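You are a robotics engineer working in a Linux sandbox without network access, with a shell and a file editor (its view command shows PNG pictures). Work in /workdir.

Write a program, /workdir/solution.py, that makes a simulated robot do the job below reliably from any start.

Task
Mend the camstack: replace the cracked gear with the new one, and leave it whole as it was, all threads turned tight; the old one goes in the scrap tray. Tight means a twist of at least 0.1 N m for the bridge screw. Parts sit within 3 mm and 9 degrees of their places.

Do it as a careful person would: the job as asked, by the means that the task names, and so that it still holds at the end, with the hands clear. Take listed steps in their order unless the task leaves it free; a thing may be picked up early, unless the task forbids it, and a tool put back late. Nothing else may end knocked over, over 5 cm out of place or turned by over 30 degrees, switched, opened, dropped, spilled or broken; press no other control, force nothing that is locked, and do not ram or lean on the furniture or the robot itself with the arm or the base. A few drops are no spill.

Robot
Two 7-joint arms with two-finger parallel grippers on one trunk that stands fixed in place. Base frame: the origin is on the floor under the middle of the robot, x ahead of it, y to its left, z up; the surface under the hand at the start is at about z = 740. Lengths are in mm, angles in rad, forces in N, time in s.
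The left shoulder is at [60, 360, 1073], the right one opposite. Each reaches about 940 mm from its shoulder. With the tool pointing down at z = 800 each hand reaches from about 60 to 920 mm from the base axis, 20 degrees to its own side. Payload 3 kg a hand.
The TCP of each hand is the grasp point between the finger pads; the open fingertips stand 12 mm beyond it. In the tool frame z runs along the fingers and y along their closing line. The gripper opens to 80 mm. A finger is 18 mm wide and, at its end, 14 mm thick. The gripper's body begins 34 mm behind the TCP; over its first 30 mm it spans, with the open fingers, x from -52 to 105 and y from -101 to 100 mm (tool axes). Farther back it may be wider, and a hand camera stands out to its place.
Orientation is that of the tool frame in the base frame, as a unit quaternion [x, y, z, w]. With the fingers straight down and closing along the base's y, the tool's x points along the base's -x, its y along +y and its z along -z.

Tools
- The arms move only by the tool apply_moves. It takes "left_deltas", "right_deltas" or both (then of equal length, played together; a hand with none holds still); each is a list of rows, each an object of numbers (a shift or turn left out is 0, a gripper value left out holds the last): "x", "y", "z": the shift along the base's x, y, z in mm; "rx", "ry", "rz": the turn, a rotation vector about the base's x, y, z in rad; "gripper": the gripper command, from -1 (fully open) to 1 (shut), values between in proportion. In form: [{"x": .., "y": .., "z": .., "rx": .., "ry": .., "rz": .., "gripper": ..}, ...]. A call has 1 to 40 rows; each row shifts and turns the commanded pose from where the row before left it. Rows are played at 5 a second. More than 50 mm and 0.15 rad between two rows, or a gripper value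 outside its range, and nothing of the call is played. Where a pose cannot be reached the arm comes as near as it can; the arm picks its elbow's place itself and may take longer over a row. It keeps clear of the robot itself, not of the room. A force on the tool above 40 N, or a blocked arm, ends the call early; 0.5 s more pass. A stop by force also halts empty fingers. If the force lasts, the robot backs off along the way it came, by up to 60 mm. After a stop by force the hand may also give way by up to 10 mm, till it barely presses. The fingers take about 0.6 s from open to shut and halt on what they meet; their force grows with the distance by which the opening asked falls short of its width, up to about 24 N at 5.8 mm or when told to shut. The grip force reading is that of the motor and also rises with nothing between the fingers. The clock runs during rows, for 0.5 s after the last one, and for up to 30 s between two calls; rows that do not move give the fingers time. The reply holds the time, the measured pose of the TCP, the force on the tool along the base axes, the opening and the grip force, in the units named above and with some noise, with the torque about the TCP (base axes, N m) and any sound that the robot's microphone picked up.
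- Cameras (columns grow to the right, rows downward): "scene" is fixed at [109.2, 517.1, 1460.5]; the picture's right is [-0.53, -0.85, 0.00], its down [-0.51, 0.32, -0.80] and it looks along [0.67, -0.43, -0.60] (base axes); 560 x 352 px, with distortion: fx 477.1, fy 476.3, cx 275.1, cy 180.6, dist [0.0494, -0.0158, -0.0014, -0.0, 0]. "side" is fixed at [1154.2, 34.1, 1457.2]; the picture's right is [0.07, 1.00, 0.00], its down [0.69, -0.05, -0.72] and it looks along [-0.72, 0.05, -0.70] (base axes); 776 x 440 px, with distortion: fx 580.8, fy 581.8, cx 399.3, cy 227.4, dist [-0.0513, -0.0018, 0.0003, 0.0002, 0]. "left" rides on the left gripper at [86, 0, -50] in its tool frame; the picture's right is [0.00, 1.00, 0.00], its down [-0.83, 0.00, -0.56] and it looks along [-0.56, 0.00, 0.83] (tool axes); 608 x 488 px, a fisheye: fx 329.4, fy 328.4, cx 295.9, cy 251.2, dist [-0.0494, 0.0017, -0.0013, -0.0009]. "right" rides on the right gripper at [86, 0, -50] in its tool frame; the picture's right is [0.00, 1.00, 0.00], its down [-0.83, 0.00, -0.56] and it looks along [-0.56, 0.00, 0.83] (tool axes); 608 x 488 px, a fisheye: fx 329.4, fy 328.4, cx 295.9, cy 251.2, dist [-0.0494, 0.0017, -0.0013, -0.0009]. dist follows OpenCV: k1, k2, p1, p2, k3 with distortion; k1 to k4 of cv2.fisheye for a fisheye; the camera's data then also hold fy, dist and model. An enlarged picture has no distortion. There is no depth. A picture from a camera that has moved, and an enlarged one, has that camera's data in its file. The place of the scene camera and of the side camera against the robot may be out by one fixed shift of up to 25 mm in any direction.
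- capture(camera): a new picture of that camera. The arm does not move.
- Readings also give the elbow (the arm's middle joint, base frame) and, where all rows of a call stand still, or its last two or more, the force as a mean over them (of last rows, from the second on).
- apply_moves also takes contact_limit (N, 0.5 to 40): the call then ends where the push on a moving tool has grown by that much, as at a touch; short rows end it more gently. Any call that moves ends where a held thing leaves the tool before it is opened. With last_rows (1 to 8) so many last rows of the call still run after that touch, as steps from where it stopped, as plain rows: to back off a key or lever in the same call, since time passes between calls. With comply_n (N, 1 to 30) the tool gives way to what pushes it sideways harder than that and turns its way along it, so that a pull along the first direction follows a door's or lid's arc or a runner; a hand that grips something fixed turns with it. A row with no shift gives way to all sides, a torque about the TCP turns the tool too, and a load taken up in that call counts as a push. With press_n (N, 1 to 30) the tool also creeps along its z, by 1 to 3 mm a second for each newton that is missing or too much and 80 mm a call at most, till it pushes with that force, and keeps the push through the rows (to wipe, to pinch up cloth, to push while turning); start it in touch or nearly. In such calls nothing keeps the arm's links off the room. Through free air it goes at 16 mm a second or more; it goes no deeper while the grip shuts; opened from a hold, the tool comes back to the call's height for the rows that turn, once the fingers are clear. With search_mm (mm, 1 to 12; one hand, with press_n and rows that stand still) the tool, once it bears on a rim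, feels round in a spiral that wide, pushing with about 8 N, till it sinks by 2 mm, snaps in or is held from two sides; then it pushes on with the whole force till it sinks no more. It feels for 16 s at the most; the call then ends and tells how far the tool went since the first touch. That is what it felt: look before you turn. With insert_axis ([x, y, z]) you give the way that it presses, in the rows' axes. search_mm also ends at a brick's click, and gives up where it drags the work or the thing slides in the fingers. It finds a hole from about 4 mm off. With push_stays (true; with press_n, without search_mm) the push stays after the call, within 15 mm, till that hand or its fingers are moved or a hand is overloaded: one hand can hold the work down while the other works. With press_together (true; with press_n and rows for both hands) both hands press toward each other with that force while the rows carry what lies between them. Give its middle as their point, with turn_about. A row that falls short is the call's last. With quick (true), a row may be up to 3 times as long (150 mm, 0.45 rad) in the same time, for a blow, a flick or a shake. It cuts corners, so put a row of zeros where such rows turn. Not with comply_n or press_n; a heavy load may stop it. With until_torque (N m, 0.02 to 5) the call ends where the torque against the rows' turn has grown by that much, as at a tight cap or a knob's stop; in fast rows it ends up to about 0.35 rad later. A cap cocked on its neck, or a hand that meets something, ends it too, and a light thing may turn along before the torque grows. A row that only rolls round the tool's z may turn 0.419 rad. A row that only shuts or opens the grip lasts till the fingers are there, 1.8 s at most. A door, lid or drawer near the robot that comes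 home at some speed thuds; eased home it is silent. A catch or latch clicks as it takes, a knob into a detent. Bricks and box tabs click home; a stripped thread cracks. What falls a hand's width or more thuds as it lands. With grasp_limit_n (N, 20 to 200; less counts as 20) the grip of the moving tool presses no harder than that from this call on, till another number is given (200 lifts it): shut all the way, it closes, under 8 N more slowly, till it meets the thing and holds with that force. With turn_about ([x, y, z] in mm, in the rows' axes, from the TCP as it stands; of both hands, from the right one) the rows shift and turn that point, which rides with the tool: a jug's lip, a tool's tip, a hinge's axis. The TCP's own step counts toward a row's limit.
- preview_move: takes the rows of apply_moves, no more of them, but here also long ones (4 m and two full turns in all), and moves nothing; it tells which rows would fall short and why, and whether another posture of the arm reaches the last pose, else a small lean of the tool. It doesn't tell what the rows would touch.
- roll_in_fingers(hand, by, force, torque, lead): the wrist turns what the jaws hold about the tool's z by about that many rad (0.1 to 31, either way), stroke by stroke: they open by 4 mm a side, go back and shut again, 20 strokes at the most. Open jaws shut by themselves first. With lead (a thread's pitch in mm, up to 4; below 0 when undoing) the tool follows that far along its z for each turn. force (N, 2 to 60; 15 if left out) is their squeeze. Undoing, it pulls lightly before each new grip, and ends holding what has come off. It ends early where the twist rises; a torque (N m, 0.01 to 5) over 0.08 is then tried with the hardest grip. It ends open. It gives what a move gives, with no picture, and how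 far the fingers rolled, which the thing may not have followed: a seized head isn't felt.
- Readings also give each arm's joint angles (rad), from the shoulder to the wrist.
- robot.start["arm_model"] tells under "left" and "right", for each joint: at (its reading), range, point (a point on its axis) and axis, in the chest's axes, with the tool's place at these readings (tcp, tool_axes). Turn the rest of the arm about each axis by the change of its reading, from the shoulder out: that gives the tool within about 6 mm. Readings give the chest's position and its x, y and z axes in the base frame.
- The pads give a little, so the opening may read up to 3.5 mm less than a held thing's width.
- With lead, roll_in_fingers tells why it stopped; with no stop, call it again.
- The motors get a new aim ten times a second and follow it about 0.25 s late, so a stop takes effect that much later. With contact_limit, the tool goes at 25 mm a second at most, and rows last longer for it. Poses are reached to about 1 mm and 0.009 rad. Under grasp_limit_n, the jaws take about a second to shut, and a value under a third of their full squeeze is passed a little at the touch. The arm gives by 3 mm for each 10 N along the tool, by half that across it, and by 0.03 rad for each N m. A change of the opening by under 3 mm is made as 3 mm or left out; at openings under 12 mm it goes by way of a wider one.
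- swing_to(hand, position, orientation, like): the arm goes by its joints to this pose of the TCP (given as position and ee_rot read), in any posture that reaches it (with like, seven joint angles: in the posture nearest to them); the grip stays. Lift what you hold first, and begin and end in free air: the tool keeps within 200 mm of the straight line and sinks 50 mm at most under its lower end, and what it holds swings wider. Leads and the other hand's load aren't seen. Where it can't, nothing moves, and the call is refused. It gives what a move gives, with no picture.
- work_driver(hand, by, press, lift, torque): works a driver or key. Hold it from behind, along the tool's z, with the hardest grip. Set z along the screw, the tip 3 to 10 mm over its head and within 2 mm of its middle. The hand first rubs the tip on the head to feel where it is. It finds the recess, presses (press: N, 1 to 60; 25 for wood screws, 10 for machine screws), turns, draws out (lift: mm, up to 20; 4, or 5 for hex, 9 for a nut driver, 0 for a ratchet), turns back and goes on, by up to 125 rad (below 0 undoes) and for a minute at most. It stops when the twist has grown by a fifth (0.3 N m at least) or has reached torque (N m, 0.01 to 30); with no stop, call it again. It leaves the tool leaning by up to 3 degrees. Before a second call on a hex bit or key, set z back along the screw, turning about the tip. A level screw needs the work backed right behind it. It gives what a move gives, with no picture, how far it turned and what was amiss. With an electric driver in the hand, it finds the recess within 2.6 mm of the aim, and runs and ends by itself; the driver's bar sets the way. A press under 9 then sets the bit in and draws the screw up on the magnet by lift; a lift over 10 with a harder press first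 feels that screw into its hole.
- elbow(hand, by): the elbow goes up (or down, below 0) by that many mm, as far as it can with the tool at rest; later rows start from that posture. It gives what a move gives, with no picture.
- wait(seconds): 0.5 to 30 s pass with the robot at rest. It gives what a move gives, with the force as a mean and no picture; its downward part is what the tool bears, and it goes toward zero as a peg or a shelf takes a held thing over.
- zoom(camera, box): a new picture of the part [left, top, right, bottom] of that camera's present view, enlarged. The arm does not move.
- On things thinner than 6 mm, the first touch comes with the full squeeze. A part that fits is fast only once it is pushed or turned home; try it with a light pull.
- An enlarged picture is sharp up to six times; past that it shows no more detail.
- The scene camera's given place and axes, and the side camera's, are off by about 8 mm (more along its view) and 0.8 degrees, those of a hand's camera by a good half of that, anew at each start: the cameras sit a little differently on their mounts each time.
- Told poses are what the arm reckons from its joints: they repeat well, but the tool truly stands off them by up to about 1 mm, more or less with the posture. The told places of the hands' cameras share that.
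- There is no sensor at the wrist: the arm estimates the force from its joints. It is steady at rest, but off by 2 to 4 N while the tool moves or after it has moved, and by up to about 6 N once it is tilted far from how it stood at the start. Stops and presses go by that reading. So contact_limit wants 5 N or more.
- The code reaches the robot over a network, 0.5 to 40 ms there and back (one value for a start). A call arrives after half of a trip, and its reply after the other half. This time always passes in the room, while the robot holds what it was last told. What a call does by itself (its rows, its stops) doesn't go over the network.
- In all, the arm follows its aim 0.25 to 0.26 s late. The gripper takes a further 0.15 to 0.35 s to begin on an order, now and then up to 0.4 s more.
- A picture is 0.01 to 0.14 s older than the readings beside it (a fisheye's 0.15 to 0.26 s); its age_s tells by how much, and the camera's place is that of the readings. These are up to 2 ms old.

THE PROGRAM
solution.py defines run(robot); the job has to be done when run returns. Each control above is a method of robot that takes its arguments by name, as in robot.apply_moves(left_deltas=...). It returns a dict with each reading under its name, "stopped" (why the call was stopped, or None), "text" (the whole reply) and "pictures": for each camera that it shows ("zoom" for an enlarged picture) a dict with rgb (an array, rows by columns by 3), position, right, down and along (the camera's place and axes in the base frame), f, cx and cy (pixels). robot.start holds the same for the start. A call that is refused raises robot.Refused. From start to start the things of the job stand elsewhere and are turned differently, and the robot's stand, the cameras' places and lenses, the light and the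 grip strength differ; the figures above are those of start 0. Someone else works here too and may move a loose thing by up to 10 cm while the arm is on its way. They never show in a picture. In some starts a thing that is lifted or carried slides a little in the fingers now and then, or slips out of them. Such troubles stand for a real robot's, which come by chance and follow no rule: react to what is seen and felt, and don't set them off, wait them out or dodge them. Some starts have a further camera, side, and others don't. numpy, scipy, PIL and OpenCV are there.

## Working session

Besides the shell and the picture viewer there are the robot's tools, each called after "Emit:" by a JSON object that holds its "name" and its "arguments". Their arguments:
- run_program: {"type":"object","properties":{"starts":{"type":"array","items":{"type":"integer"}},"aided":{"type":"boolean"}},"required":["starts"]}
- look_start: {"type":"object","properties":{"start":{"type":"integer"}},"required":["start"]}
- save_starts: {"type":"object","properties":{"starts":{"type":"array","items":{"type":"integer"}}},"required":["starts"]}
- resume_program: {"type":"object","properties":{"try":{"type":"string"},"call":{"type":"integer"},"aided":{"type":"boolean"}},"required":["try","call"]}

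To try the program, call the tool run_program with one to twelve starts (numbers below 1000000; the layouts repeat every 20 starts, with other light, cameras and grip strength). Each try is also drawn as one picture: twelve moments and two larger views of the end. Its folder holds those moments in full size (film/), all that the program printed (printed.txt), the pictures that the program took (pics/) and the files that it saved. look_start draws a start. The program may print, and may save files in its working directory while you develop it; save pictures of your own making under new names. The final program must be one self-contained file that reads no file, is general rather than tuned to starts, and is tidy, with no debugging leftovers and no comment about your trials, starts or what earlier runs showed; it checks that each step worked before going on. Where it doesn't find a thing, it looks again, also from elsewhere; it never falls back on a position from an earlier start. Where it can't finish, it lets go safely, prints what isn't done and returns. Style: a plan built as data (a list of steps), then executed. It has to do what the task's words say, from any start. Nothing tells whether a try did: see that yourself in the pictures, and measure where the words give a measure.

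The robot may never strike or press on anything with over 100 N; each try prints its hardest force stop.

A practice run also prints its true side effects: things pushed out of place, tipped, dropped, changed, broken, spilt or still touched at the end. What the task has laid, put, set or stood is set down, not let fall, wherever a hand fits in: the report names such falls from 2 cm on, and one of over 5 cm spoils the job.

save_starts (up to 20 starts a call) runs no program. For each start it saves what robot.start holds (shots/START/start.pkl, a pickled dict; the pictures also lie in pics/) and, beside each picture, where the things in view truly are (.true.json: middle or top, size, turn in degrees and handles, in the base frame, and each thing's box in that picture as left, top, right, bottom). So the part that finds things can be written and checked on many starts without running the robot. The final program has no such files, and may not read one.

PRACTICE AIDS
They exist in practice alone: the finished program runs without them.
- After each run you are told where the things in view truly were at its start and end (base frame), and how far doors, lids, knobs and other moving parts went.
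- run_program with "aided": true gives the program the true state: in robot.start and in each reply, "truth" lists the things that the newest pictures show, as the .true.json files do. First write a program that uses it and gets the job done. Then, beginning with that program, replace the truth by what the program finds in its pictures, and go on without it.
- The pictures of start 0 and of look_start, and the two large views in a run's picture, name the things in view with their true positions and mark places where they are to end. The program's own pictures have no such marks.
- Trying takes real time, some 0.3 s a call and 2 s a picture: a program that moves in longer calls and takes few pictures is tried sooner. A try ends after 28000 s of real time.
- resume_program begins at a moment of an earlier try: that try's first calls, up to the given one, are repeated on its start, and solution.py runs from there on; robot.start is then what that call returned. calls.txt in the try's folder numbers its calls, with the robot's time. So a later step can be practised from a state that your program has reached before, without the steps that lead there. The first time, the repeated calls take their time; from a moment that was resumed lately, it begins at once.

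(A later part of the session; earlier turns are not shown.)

```bash
cd /workdir; cat src/e_worker.py
```

```text
# ---------------------------------------------------------------- finding and moving things

WORK_AREA = (np.arange(420, 1010, 5), np.arange(-500, 540, 5))
LOOKOUTS = [("left", (590, 230, 1090), 0), ("right", (620, -230, 1090), 0), ("left", (680, 20, 1070), -90),
            ("right", (680, -120, 1070), 90), ("left", (520, 200, 1050), -160)]
HOVER = 90.0       # the hand looks at a thing from this far before it takes it
CARRY = 115.0      # on the way, everything stays this high over the table
LEAST_BEND = 0.22  # things are set aside where the wrist stays bent by this much
SEEN = 0.6         # this much of an outline has to show,
IN_HAND = 0.45     # or this much where fingers or the shaft hide some of it;
CERTAIN = 0.72     # with this much no other guess is tried
SLIDES = [pose((0, 0, out), (0, tilt, 0)) for out in (0, 3, 6) for tilt in (0, 0.08, -0.08, 0.2, -0.2)]
TILTS = [(0, 0, 0), (0, 0.08, 0), (0, -0.08, 0), (0.08, 0, 0), (-0.08, 0, 0), (0, 0.16, 0), (0, -0.16, 0)]


class Worker:
    """Finds things on the table, takes them and puts them down."""

    def __init__(self, robot):
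        readings = dict(robot.start)
        self.left, self.right = self.hands = [Hand(robot, name, readings) for name in ("left", "right")]
        self.table = 740.0
        self.places = {}      # where the things lie that no hand holds
        self.strayed = set()  # those that may no longer be there

    # ----- room

    def clearance(self, points, ignoring=()):
        """The distance from the points to the nearest thing."""
        gaps = [99.0]
        for shape, place in self.places.items():
            if shape not in ignoring:
                local = carry(inverse(place), points)
                gaps += [norm(local - np.clip(local, low, high)).min() for low, high in shape.solids]
        return min(gaps)

    def merit(self, hand, tool, opening, ignoring):
        """How good a pose is for taking or leaving a thing; None if the hand cannot go there."""
        if not hand.reaches(tool):
            return None
        hull = np.vstack([HAND_BODY, fingers(opening)])
        swept = np.vstack([carry(tool, hull - UP * back) for back in (0, 20, 40, 65, HOVER)])
        room = min(self.clearance(swept, ignoring), carry(tool, HAND_BODY)[:, 2].min() - self.table)
        if room < 2.5:
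            return None
        return min(room, 12) - 25 * norm(yaw_and_lean(tool)[1]) - abs(hand.wrist_angle(tool))

    def best_target(self, hand, held, opening, targets, ignoring):
        """Of poses for a held thing, the one at which the hand has most room, or None."""
        rated = [(self.merit(hand, target @ inverse(held), opening, ignoring), target) for target in targets]
        return max((pair for pair in rated if pair[0] is not None), key=lambda pair: pair[0], default=(0, None))[1]

    def best_grip(self, shape, hands, grips, targets=None):
        """The best hand and grip for a lying thing that also serve at one of the targets, or None."""
        rated = [(self.merit(hand, self.places[shape] @ grip.tool, grip.opening, [shape]), hand, grip)
                 for hand in hands for grip in grips]
        rated = [(merit - 20 * bool(hand.load), hand, grip) for merit, hand, grip in rated if merit is not None]
        for _, hand, grip in sorted(rated, key=lambda choice: -choice[0]):
            if not targets or self.best_target(hand, inverse(grip.tool), grip.width + 6, targets, [shape]) is not None:
                return hand, grip
        return None

    # ----- moving about

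    def go(self, hand, goal, **how):
        arrived = hand.move(goal, **how) or not hand.readings["stopped"] and hand.move(goal, **how)
        self.check_load(hand)
        if not arrived:
            stopped = hand.readings["stopped"]
            if not stopped:
                self.untangle(hand)
            raise Failed(f"the {hand.name} hand did not get to its aim ({stopped or 'it fell short'})")

    def untangle(self, hand):
        """Lift the hand clear and swing the arm out of a posture in which its joints are at their ends."""
        hand.move(at_height(hand.tool, hand.parked[2, 3]))
        if carry(hand.tool, hand.hull)[:, 2].min() > self.table + CARRY + 50:
            hand.swing(hand.parked)

    def check_load(self, hand):
        if hand.load and hand.width < 0.6 * hand.grip.width:
            shape, hand.load = hand.load, None
            self.places[shape] = hand.tool @ hand.held
            self.strayed.add(shape)
            raise Failed(f"the {shape.name} has left the fingers")

    def travel(self, hand, goal, opening=None, alone=True):
        """Go up, across and down to goal, after the other hand has made way."""
        if alone:
            self.park(self.right if hand is self.left else self.left)
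        hull, start = hand.hull, hand.tool
        if norm((goal - start)[:2, 3]) < 10 and norm(turn_between(start, goal)) < 0.05:
            return self.go(hand, goal, opening=opening)
        height = self.table + CARRY - min((hull @ tool[2, :3]).min() for tool in hand.path(start, goal))
        first, last = [at_height(tool, max(tool[2, 3], height)) for tool in (start, goal)]
        for detour in (0, 70, 140):
            route = [first, shifted(first, (-detour, 0, 0)), shifted(last, (-detour, 0, 0)), last]
            poses = [tool for a, b in zip(route, route[1:]) for tool in hand.path(a, b)[1:-1]]
            if not poses or self.clearance(np.vstack([carry(tool, hull) for tool in poses])) > 8:
                break
        route = [start, *route, goal]
        for before, tool in zip(route, route[1:]):
            if not np.allclose(before, tool):
                self.go(hand, tool, opening=opening)

    def park(self, hand):
        if norm((hand.tool - hand.parked)[:3, 3]) > 30:
            self.travel(hand, hand.parked, alone=False)

    # ----- looking

    def on_table(self, shape, place):
        return flat_pose((*place[:2, 3], self.table), yaw_of(place)) @ shape.lying

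    def inspect(self, hand, shape, guesses, reach, swing, axes=np.eye(3)[:2], freedom=FLAT, least=SEEN):
        """The thing's pose near one of the guesses, from an enlarged picture, or None if it is not there."""
        view = hand.zoom(np.vstack([carry(guess, shape.corners) for guess in guesses]), reach)
        found = None
        for guess in guesses:
            place = refine(view, shape, search(view, shape, guess, reach, swing, axes), freedom)
            score = support(view, shape, place)
            if score > least:
                found, least = place, score + 0.02
            if score > CERTAIN:
                break
        return found

    def spot(self, hand, view, shape):
        """Search a whole picture for a thing that lies on the table; tells whether it was found."""
        spots = grid(*WORK_AREA, self.table)
        mat = np.nanmedian(sample(logarithm(view.rgb), view.project(spots[10:80, 40:160]), np.nan), axis=(0, 1))
        last_yaw = yaw_of(self.places[shape]) if shape in self.places else 0.0
        sweep = 0.5 if shape in (LEAFLET, CAMSTACK) else shape.period / 2
        count = int(sweep / shape.yaw_step)
        for score, guess in candidates(view, mat, shape, spots, last_yaw + np.arange(-count, count + 1) * shape.yaw_step):
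            if score > 0.4:
                place = self.inspect(hand, shape, [guess], 12 + 8 * shape.grain, min(shape.yaw_step, shape.period / 2))
                if place is not None:
                    self.places[shape] = self.on_table(shape, place)
                    self.strayed.discard(shape)
                    return True
        return False

    def survey(self, shapes):
        """Look for things from one lookout after another; returns those that were not found."""
        for name, position, yaw in LOOKOUTS:
            if shapes:
                hand = getattr(self, name)
                self.travel(hand, tool_pose(position, radians(yaw)), None if hand.load else 80)
                view = hand.capture()
                shapes = [shape for shape in shapes if not self.spot(hand, view, shape)]
        return shapes

    def find(self, *shapes):
        missing = self.survey(shapes)
        if missing:
            raise Failed(f"the {missing[0].name} is nowhere to be seen")

    def calibrate(self, name):
        """Measure how a hand's camera sits on its mount, from where the finger pads show in its picture."""
        hand = getattr(self, name)
        tool, camera = hand.tool, hand.tool @ hand.mount
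        guesses = [shifted(tool, depth * camera[:3, 2]) for depth in sorted(range(-36, 37, 3), key=abs)]
        place = self.inspect(hand, PADS, guesses, 18, 0, camera[:3, :2].T, (5, 5, 5, 0, 0, 0.02), CERTAIN)
        if place is None:
            self.go(hand, shifted(tool, (0, 40 * hand.side, 0)), opening=80)
            raise Failed("the finger pads could not be made out")
        hand.mount = inverse(place) @ camera

    def look_again(self, hand, shape):
        """Measure a thing from close by, and give up the present aim if it has been moved."""
        before = self.places[shape]
        if self.is_loose(shape):
            place = self.inspect(hand, shape, [before], 6 + 6 * shape.grain, 0.2)
        else:
            place = self.inspect(hand, shape.mounted or shape, [before], 2, 0.05, least=IN_HAND)
        if place is None:
            self.strayed.add(shape)
            raise Failed(f"the {shape.name} is not where it was")
        self.places[shape] = at_height(place, before[2, 3])

    def look_in_hand(self, hand):
        """Measure how the load sits in the fingers, which always hold it midway between them."""
        tool = hand.tool
        freedom = (3, 3, 3, 0, 0.05, 0.05) if hand.load is DRIVER else (5, 5, 5, 0.1, 0.1, 0.2)
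        guesses = [tool @ slide @ hand.held for slide in SLIDES]
        place = self.inspect(hand, hand.load, guesses, 6, 0.12, tool[:3, :2].T, freedom, IN_HAND)
        if place is not None:
            held = inverse(tool) @ place
            hand.held = shifted(held, (0, -carry(held, hand.grip.tool[:3, 3])[1], 0))

    def look_at_tip(self, hand):
        """Measure where the tip of a load that is held from behind has got to, across the tool's axis."""
        tool, before = hand.tool, hand.tip
        guesses = [tool @ pose(turn=tilt) @ pose(before) for tilt in TILTS]
        swing = 0.35 if hand.load is DRIVER else 0
        place = self.inspect(hand, hand.load.tip_shape, guesses, 8, swing, tool[:3, :2].T, (2, 2, 0, 0.1, 0.1, swing),
                             IN_HAND)
        if place is None:
            raise Failed(f"the tip of the {hand.load.name} could not be made out")
        tip = carry(inverse(tool), place[:3, 3])
        hand.held = pose(turn=np.cross(unit(before), unit(tip))) @ hand.held
        hand.held = shifted(hand.held, tip - hand.tip)

    # ----- taking and putting

    def pick(self, hand, shape, grip):
        if hand.load:
            self.set_aside(hand)
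        back = pose((0, 0, -HOVER))
        self.travel(hand, self.places[shape] @ grip.tool @ back, grip.opening + 7)
        self.look_again(hand, shape)
        tool = self.places[shape] @ grip.tool
        self.go(hand, tool @ pose((0, 0, -45)), opening=grip.opening)
        hand.move(tool, touch=8 if self.is_loose(shape) else 16)
        if norm((hand.tool - tool)[:3, 3]) < 3:
            hand.open_to(0)
        if abs(hand.width - grip.width) > 3:
            hand.open_to(grip.opening)
            self.go(hand, hand.tool @ back)
            raise Failed(f"the fingers did not get hold of the {shape.name}")
        hand.load, hand.grip = shape, grip
        hand.held = inverse(hand.tool) @ self.places.pop(shape)

    def let_go(self, hand):
        """Open the fingers a little and draw them back."""
        self.places[hand.load] = hand.tool @ hand.held
        hand.load = None
        hand.open_to(hand.width + 7)
        self.go(hand, hand.tool @ pose((0, 0, -HOVER)), step=25)

    def put(self, hand, target):
        """Set the load down at target, or on whatever bears it a little above that."""
        shape = hand.load
        self.travel(hand, shifted(target @ inverse(hand.held), UP * 40))
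        self.look_in_hand(hand)
        tool = target @ inverse(hand.held)
        if hand.move(shifted(tool, UP * 10), step=5, touch=6):
            hand.move(shifted(tool, UP * -6), step=2, touch=6)
        self.check_load(hand)
        if hand.tool[2, 3] > tool[2, 3] + 8:
            self.go(hand, shifted(tool, UP * 60))
            self.strayed.update(thing for thing, place in self.places.items() if self.is_loose(thing))
            raise Failed(f"something is in the way of the {shape.name}")
        self.let_go(hand)
        self.places[shape] = target
        self.look_again(hand, shape)

    def is_loose(self, shape):
        return shape is not CAMSTACK and self.places[shape][2, 3] < self.table + 20

    def set_aside(self, hand):
        """Put the load on a free spot of the table, within the reach of the hand that will want it."""
        shape, yaw = hand.load, yaw_of(hand.tool @ hand.held)
        if shape is DRIVER:
            near, yaw = (640, -300), pi / 2
        elif shape in (NEW_GEAR, OLD_GEAR) or hand is self.right:
            near = (540, 20)
        else:
            near = self.places[CAMSTACK][:2, 3] + (-160, 130)
        spots = grid(*WORK_AREA, self.table)[8::4, ::4].reshape(-1, 3)
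        for spot, turn in product(spots[np.argsort(norm(spots[:, :2] - near))], (0, 0.4, 0.8)):
            target = flat_pose(spot, yaw + hand.side * turn) @ shape.lying
            footprint = carry(target, np.vstack([shape.corners, shape.edges[:, :3]]))
            if hand.wrist_bend(target @ inverse(hand.held)) > LEAST_BEND and self.clearance(footprint) > 36 and \
                    self.best_target(hand, hand.held, hand.grip.opening, [target], ()) is not None:
                return self.put(hand, target)
        raise Failed(f"there is no room for the {shape.name}")

    def empty_hands(self):
        for hand in self.hands:
            if hand.load:
                self.set_aside(hand)

    def clear_hands(self):
        for hand in self.hands:
            self.park(hand)

    def holder(self, shape):
        return next((hand for hand in self.hands if hand.load is shape), None)

    def bring_within_reach(self, shape, hands, grips, targets=None):
        """A hand and grip for the thing; if none serves, it is first moved to where both hands reach."""
        self.find(*self.strayed)
        if not self.best_grip(shape, hands, grips, targets):
            choice = self.best_grip(shape, self.hands, ANY_GRIPS[shape])
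            if not choice:
                raise Failed(f"no hand can get at the {shape.name}")
            self.pick(choice[0], shape, choice[1])
            self.set_aside(choice[0])
        choice = self.best_grip(shape, hands, grips, targets)
        if not choice:
            raise Failed(f"the {shape.name} cannot be taken as it has to be")
        return choice

    def fetch(self, shape, hand, grips):
        """See to it that the hand holds the thing with one of these grips."""
        holder = self.holder(shape)
        if holder is hand and hand.grip in grips:
            return
        if holder:
            self.set_aside(holder)
        self.pick(hand, shape, self.bring_within_reach(shape, [hand], grips)[1])

    def deliver(self, shape, targets):
        """Put the thing down at the first of these groups of poses that a hand can serve."""
        everywhere = [target for group in targets for target in group]
        hand = self.holder(shape)
        if hand and self.best_target(hand, hand.held, hand.width + 7, everywhere, ()) is None:
            self.set_aside(hand)
        if not self.holder(shape):
            hand, grip = self.bring_within_reach(shape, self.hands, ANY_GRIPS[shape], everywhere)
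            self.pick(hand, shape, grip)
        for group in targets:
            target = self.best_target(hand, hand.held, hand.width + 7, group, ())
            if target is not None:
                return self.put(hand, target)
        raise Failed(f"the {shape.name} cannot be put in its place")
```

```bash
cd /workdir; cat src/f_job.py
```

```text
# ---------------------------------------------------------------- the job

# The height of each part's underside on the camstack.
SEATS = {BRIDGE: BRIDGE_SEAT, OLD_GEAR: GEAR_SEAT, NEW_GEAR: GEAR_SEAT,
         **{cam: GEAR_SEAT + GEAR_HEIGHT + CAM_HEIGHT * level for level, cam in enumerate(reversed(CAMS))}}
TAKE_OFF_GRIPS = {**{shape: FITTING_GRIPS[shape][0] for shape in (BRIDGE, *CAMS)},
                  CAMS[-1]: grip_from_behind(17, CAM_WIDTH), OLD_GEAR: grip_from_behind(12.5, GEAR_WIDTH)}
# Each screw's hole in the bridge and in the block, and how deep its tip goes in before it is turned.
HOLES = {screw: {BRIDGE: np.array([0, side * SCREW_Y, BRIDGE_HEIGHT]), BLOCK: np.array([side * BLOCK_HOLE, 0, BLOCK_HEIGHT])}
         for screw, side in zip(SCREWS, (1, -1))}
HOLE_DEPTHS = {BRIDGE: BRIDGE_HEIGHT, BLOCK: 8.5}
FINGERTIPS = (0, 0, FINGERTIP)
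HANDOVER = tool_pose((560, -20, 950), radians(-70), pi / 2 * heading(radians(110)))
HANDOVER_GAP = pose((0, 0, -80))


class Job(Worker):
    """The steps of the job. After a failure each can be run again."""

    def __init__(self, robot):
        super().__init__(robot)
        self.driver_home = None

    def seat(self, shape):
        return shifted(self.places[CAMSTACK], UP * SEATS[shape])

    def hole(self, screw):
        return carry(self.seat(BRIDGE), HOLES[screw][BRIDGE])

    def feel(self, point, probe):
        """Lower a point of the left tool onto the work near point; returns how much higher it touches."""
        hand = self.left
        self.travel(hand, hand.aimed(point + UP * 14, probe), None if hand.load else 0)
        missed = hand.move(shifted(hand.tool, UP * -22), step=1.5, touch=6)
        height = carry(hand.tool, probe)[2] - point[2]
        self.go(hand, shifted(hand.tool, UP * 8))
        if missed:
            raise Failed("nothing was felt where the work should be")
        return height

    def set_tip_over(self, work, place, spot):
        """Bring the tip of the left hand's load over a spot of the work, which lies at place.

        The tip's depth is felt beside the spot. Then it is measured against the work in one view.
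        """
        hand, beside = self.left, carry(place, spot * (0.5, 0.5, 1))
        self.travel(hand, hand.aimed(beside + UP * 20, hand.tip))
        self.look_at_tip(hand)
        hand.held = shifted(hand.held, UP * self.feel(beside, hand.tip))
        self.look_at_tip(hand)
        place = self.inspect(hand, work, [place], 4, 0.05, least=IN_HAND)
        if place is None:
            raise Failed(f"the {work.name} could not be made out")
        self.go(hand, hand.aimed(carry(place, spot) + UP * 10, hand.tip))
        return place

    def lower_to(self, z, slack, step):
        """Lower the left hand's load, feeling round for the opening if it bears too early; tells whether it went in."""
        hand = self.left
        hand.move(at_height(hand.tool, z), step=step, touch=6)
        if hand.tool[2, 3] > z + slack:
            hand.play([{}] * 10, press_n=8, search_mm=3)
            hand.move(at_height(hand.tool, z), step=step, touch=6)
        self.check_load(hand)
        return hand.tool[2, 3] <= z + slack

    # ----- getting to know the workplace

    def measure_camstack(self):
        """Feel the camstack's height, then fit its pose and the left camera's to pictures from above."""
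        hand, views = self.left, []
        guess = self.places[CAMSTACK]
        self.table = guess[2, 3] + self.feel(carry(guess, (0, SCREW_Y / 2, BRIDGE_TOP)), FINGERTIPS)
        guess = at_height(guess, self.table)
        for height in (25, 70, 140):
            point = carry(guess, (0, 0, BRIDGE_TOP + height))
            self.go(hand, hand.aimed(point, turn=wrap(yaw_of(guess) - pi / 2 - hand.easy_yaw(point))), opening=80)
            views.append(hand.capture())
        place, mount = calibration(views, search(views[1], CAMSTACK, guess, 12, 0.06))
        if min(support(replace(view, mount=mount), CAMSTACK, place) for view in views) < IN_HAND:
            self.find(CAMSTACK)
            raise Failed("the pictures of the camstack do not agree")
        self.places[CAMSTACK], hand.mount = place, mount

    def find_the_rest(self):
        missing = self.survey([LEAFLET, BLOCK, NEW_GEAR, TRAY, DRIVER])
        self.find(*[shape for shape in missing if shape is not LEAFLET])

    def lay_out_new_gear(self):
        if self.holder(NEW_GEAR):
            self.set_aside(self.holder(NEW_GEAR))
        self.bring_within_reach(NEW_GEAR, [self.left], FITTING_GRIPS[NEW_GEAR])

    # ----- the screwdriver

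    def pick(self, hand, shape, grip):
        super().pick(hand, shape, grip)
        if shape is DRIVER and self.driver_home is None:
            self.driver_home = self.on_table(DRIVER, hand.tool @ hand.held)

    def hanging_driver(self):
        """The pose in which the screwdriver goes from hand to hand: tip down in the right one."""
        place = HANDOVER @ self.right.held
        return pose(place[:3, 3], np.cross(place[:3, 0], -UP)) @ pose(-place[:3, 3]) @ place

    def has_driver(self):
        return self.left.load is DRIVER and self.left.grip is WORKING_GRIP

    def take_driver(self):
        """The right hand holds the screwdriver up by its shaft, and the left takes it from behind."""
        left, right = self.hands
        if self.has_driver():
            return
        if left.load:
            self.set_aside(left)
        self.fetch(DRIVER, right, SHAFT_GRIPS)
        self.travel(right, HANDOVER)
        self.look_in_hand(right)
        self.go(right, self.hanging_driver() @ inverse(right.held))
        place = right.tool @ right.held
        point, across = carry(place, (PALM - DRIVER_END, 0, 0)), atan2(place[1, 1], place[0, 1]) - pi / 2
        tool = left.aimed(point, turn=wrap(across - left.easy_yaw(point), pi))
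        self.travel(left, shifted(tool, UP * 65), WORKING_GRIP.opening, alone=False)
        self.go(left, shifted(tool, UP * 55))
        left.move(shifted(tool, UP * -8), step=4, touch=6)
        self.check_load(right)
        if abs(left.tool[2, 3] - point[2]) < 9:
            left.open_to(0)
        if abs(left.width - WORKING_GRIP.width) > 3:
            left.open_to(WORKING_GRIP.opening)
            self.go(left, shifted(tool, UP * 65))
            raise Failed("the left hand did not get hold of the screwdriver")
        left.load, left.held = DRIVER, inverse(left.tool) @ at_height(place, left.tool[2, 3] + PALM - DRIVER_END)
        left.grip, right.load = WORKING_GRIP, None
        right.open_to(30)
        self.go(right, right.tool @ HANDOVER_GAP)

    def give_driver_back(self):
        """The right hand takes the screwdriver by its shaft again and keeps it."""
        left, right = self.hands
        if not self.has_driver():
            return
        right.held = inverse(right.grip.tool)
        place = self.hanging_driver()
        self.travel(left, place @ inverse(left.held))
        self.look_at_tip(left)
        self.go(left, place @ inverse(left.held))
        tool = place @ right.grip.tool
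        self.travel(right, tool @ HANDOVER_GAP, 30, alone=False)
        if right.move(tool, touch=8):
            right.open_to(0)
        if abs(right.width - right.grip.width) > 2:
            right.open_to(30)
            self.go(right, tool @ HANDOVER_GAP)
            self.check_load(left)
            raise Failed("the right hand did not get hold of the screwdriver")
        right.load, left.load = DRIVER, None
        left.open_to(WORKING_GRIP.opening)
        self.go(left, shifted(left.tool, UP * 65))
        self.go(right, tool @ HANDOVER_GAP)
        self.park(left)

    def drive(self, screw, by, torque):
        """Turn a screw with the screwdriver; returns why that stopped."""
        hand = self.left
        self.take_driver()
        self.set_tip_over(BRIDGE, self.seat(BRIDGE), HOLES[screw][BRIDGE])
        if norm(hand.tip[:2]) > 10:
            self.give_driver_back()
            raise Failed("the screwdriver sits askew in the fingers")
        stopped = hand.call("work_driver", hand="left", by=by, press=10, lift=4, torque=torque)["stopped"]
        self.go(hand, shifted(hand.tool, UP * 30))
        hand.unwind()
        return stopped or ""

    def loosen(self, screw):
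        stopped = self.drive(screw, -3, 1.0)
        if stopped:
            raise Failed(f"the {screw.name} was not loosened ({stopped})")

    def tighten(self, screw):
        stopped = self.drive(screw, 9, 0.3)
        if "twist" not in stopped:
            raise Failed(f"the {screw.name} is not tight yet ({stopped or 'it still turns'})")

    def put_driver_home(self):
        """Lay the screwdriver where it was, or a little nearer if that is beyond the reach."""
        self.give_driver_back()
        home = self.driver_home
        nearer = self.right.bearing(home[:3, 3]) + pi
        self.deliver(DRIVER, [[home]] + [[shifted(home, (*distance * heading(nearer + turn), 0))
                                          for turn in (0, -0.6, 0.6, -1.2, 1.2)] for distance in (14, 28)])

    # ----- the screws between the fingers

    def screw_height(self, screw):
        """How far the screw stands above its seat, as the fingertips feel it."""
        height = self.feel(self.hole(screw) + UP * HEAD_HEIGHT, FINGERTIPS)
        if height < -HEAD_HEIGHT / 2:
            raise Failed(f"the {screw.name} is not in its hole")
        return height

    def roll_screw(self, screw, height, **how):
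        """Take the head with the fingertips and roll it; if it comes out, the hand keeps it."""
        hand = self.left
        tool = hand.aimed(self.hole(screw) + UP * max(height - 1, 0.9), FINGERTIPS)
        self.go(hand, shifted(tool, UP * 8), opening=SCREW_GRIP.opening)
        hand.move(tool, step=2, touch=6)
        if "come off" in (hand.call("roll_in_fingers", hand="left", **how)["stopped"] or ""):
            self.places.pop(screw, None)
            hand.load, hand.grip, hand.held = screw, SCREW_GRIP, inverse(SCREW_GRIP.tool)
        else:
            hand.open_to(SCREW_GRIP.opening)
        self.go(hand, shifted(hand.tool, UP * 25), step=6)
        hand.unwind()

    def unscrew(self, screw):
        """Turn a loosened screw out of its thread."""
        before = -PITCH
        for _ in range(5):
            height = self.screw_height(screw)
            if height < min(before + PITCH / 2, 3):
                self.loosen(screw)
                break
            self.roll_screw(screw, height, by=-31, force=25, lead=-PITCH)
            if self.left.load is screw:
                return
            before = height
        raise Failed(f"the {screw.name} has not come out")

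    def standing(self, screw, work, place):
        """The pose of a screw that stands in its hole in the work."""
        tip = carry(place, HOLES[screw][work] - UP * HOLE_DEPTHS[work])
        return flat_pose(tip, self.left.easy_yaw(tip))

    def stands_in(self, screw, work):
        return screw in self.places and work in self.places and \
            norm((self.places[screw] - self.standing(screw, work, self.places[work]))[:3, 3]) < 5

    def stand_in(self, screw, work):
        """Set the screw in the left hand into its hole in the work."""
        hand = self.left
        if work is BLOCK:
            self.travel(hand, hand.aimed(self.places[BLOCK][:3, 3] + UP * HOVER))
            self.look_again(hand, BLOCK)
        self.places[work] = self.set_tip_over(work, self.places[work], HOLES[screw][work])
        z = hand.tool[2, 3] - 10 - HOLE_DEPTHS[work]
        if not self.lower_to(z - 4, 6, step=1.5) or hand.tool[2, 3] < z - 1.5:
            self.go(hand, at_height(hand.tool, z + 30), step=6)
            raise Failed(f"the {screw.name} does not go into the {work.name}")
        self.let_go(hand)
        self.places[screw] = self.standing(screw, work, self.places[work])

    def take_out(self, screw):
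        """Unscrew a screw and stand it in the block."""
        self.give_driver_back()
        self.find(*self.strayed)
        if not self.stands_in(screw, BLOCK):
            if self.left.load is not screw:
                self.unscrew(screw)
            self.stand_in(screw, BLOCK)
        self.look_again(self.left, screw)

    def put_in(self, screw):
        """Take a screw from the block and stand it in the bridge."""
        self.find(*self.strayed)
        if not self.stands_in(screw, BRIDGE):
            if self.left.load is not screw:
                self.pick(self.left, screw, SCREW_GRIP)
                self.go(self.left, shifted(self.left.tool, UP * 25), step=6)
            self.stand_in(screw, BRIDGE)
        self.screw_height(screw)

    def run_in(self, screw):
        """Turn a screw down till less than a turn is left."""
        for _ in range(5):
            height = self.screw_height(screw)
            if height < PITCH:
                return
            self.roll_screw(screw, height, by=min(31, 2 * pi * height / PITCH + 3), force=15, lead=PITCH, torque=0.05)
        raise Failed(f"the {screw.name} does not go in")

    # ----- the parts on the shaft

    def is_seated(self, shape):
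        return shape in self.places and norm((self.places[shape] - self.seat(shape))[:3, 3]) < 4

    def find(self, *shapes):
        """A part that is missed near the shaft or over the tray is first looked for there."""
        super().find(*[shape for shape in shapes if not (self.spot_on_shaft(shape) or self.spot_in_tray(shape))])

    def spot_near(self, hand, shape, seen_as, guesses, reach):
        self.travel(hand, hand.aimed(guesses[0][:3, 3] + UP * (HOVER + 25)), None if hand.load else 80)
        place = self.inspect(hand, seen_as, guesses, reach, shape.period / 2, least=IN_HAND)
        if place is not None:
            self.places[shape] = place
            self.strayed.discard(shape)
        return place is not None

    def was_near(self, shape, other):
        return shape in self.places and norm((self.places[shape] - self.places[other])[:2, 3]) < 70

    def spot_on_shaft(self, shape):
        if shape not in SEATS or not self.was_near(shape, CAMSTACK):
            return False
        guesses = [at_height(self.seat(shape), self.table + z) for z in (SEATS[shape], SHOULDER, BRIDGE_TOP)]
        return self.spot_near(self.left, shape, shape.mounted or shape, guesses, 3)

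    def spot_in_tray(self, shape):
        if shape is not OLD_GEAR or not self.was_near(shape, TRAY):
            return False
        return self.spot_near(self.right, shape, shape, [shifted(self.places[TRAY], UP * TRAY_FLOOR)], 28)

    def take_off(self, shape):
        hand = self.left
        if shape not in self.places and hand.load is not shape:
            self.places[shape] = self.seat(shape)
        self.find(*self.strayed)
        if hand.load is not shape and not self.is_loose(shape):
            self.pick(hand, shape, TAKE_OFF_GRIPS[shape] if self.is_seated(shape) else ANY_GRIPS[shape][0])
            self.go(hand, shifted(hand.tool, UP * (BRIDGE_TOP + 12 - SEATS[shape])), step=6)
        if hand.load is shape:
            self.set_aside(hand)

    def put_on(self, shape):
        """Lower a part over the shaft as far as the palm allows, and let it slide onto its seat."""
        hand = self.left
        self.find(*self.strayed)
        if self.is_seated(shape):
            return
        self.fetch(shape, hand, FITTING_GRIPS[shape])
        seats = [self.seat(shape) @ flat_pose((0, 0, 0), turn * pi / 2) for turn in range(4 if shape is NEW_GEAR else 1)]
        seat = min(seats, key=lambda place: abs(wrap(yaw_and_lean(place @ inverse(hand.held))[0] + pi / 2)))
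        above = at_height(seat, self.table + BRIDGE_TOP + 9)
        self.travel(hand, above @ inverse(hand.held))
        self.look_in_hand(hand)
        self.go(hand, above @ inverse(hand.held))
        tool = seat @ inverse(hand.held)
        lowest = max(tool[2, 3] - 1, self.table + BRIDGE_TOP - PALM + 1.5)
        if not self.lower_to(lowest, 3, step=3):
            self.go(hand, above @ inverse(hand.held), step=10)
            self.set_aside(hand)
            raise Failed(f"the {shape.name} does not go onto the shaft")
        self.let_go(hand)
        self.places[shape] = seat
        self.look_again(hand, shape)
        if not self.is_seated(shape):
            raise Failed(f"the {shape.name} is not on its seat")

    def scrap_old_gear(self):
        self.find(TRAY, *self.strayed - {TRAY})
        if not self.is_scrapped():
            floor = shifted(self.places[TRAY], UP * TRAY_FLOOR)
            self.deliver(OLD_GEAR, [[floor @ flat_pose((0, 0, 0), yaw) for yaw in np.radians(ALL_ROUND)]])
            self.find(TRAY)
        if not self.is_scrapped():
            raise Failed("the cracked gear does not lie in the tray")

    def is_scrapped(self):
        return OLD_GEAR in self.places and abs(carry(inverse(self.places[TRAY]), self.places[OLD_GEAR][:3, 3])).max() < 30

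    # ----- the end

    def check_screws(self):
        for screw in SCREWS:
            if self.screw_height(screw) > 0.7:
                raise Failed(f"the {screw.name} stands above its seat")


PLAN = [
    ("calibrate the left camera", Job.calibrate, "left"),
    ("calibrate the right camera", Job.calibrate, "right"),
    ("find the camstack", Job.find, CAMSTACK),
    ("measure the camstack", Job.measure_camstack),
    ("find the other things", Job.find_the_rest),
    ("lay out the new gear", Job.lay_out_new_gear),
    *[(f"loosen the {screw.name}", Job.loosen, screw) for screw in SCREWS],
    *[(f"take out the {screw.name}", Job.take_out, screw) for screw in SCREWS],
    *[(f"take off the {part.name}", Job.take_off, part) for part in (BRIDGE, *CAMS, OLD_GEAR)],
    *[(f"put on the {part.name}", Job.put_on, part) for part in (NEW_GEAR, *reversed(CAMS), BRIDGE)],
    *[(f"put in the {screw.name}", Job.put_in, screw) for screw in SCREWS],
    *[(f"run in the {screw.name}", Job.run_in, screw) for screw in SCREWS],
    *[(f"tighten the {screw.name}", Job.tighten, screw) for screw in SCREWS],
    ("put the screwdriver back", Job.put_driver_home),
    ("put the cracked gear in the scrap tray", Job.scrap_old_gear),
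    ("check that the screws are down", Job.check_screws),
    ("move the hands clear", Job.clear_hands),
]
WINDING_UP = [("pass the screwdriver back", Job.give_driver_back), ("lay down what the hands hold", Job.empty_hands),
              ("move the hands clear", Job.clear_hands)]
TRIES = 6


def attempt(robot, job, text, action, *arguments):
    """Run one step, again after each failure; tells whether it was done."""
    for _ in range(TRIES):
        try:
            action(job, *arguments)
            return True
        except (Failed, robot.Refused) as trouble:
            print(f"{text}: {trouble}")
    return False


def run(robot):
    job = Job(robot)
    for number, step in enumerate(PLAN):
        if not attempt(robot, job, *step):
            for last_step in WINDING_UP:
                attempt(robot, job, *last_step)
            print("Not done: " + "; ".join(text for text, *_ in PLAN[number:-1]))
            return
    print("The camstack is mended.")
```

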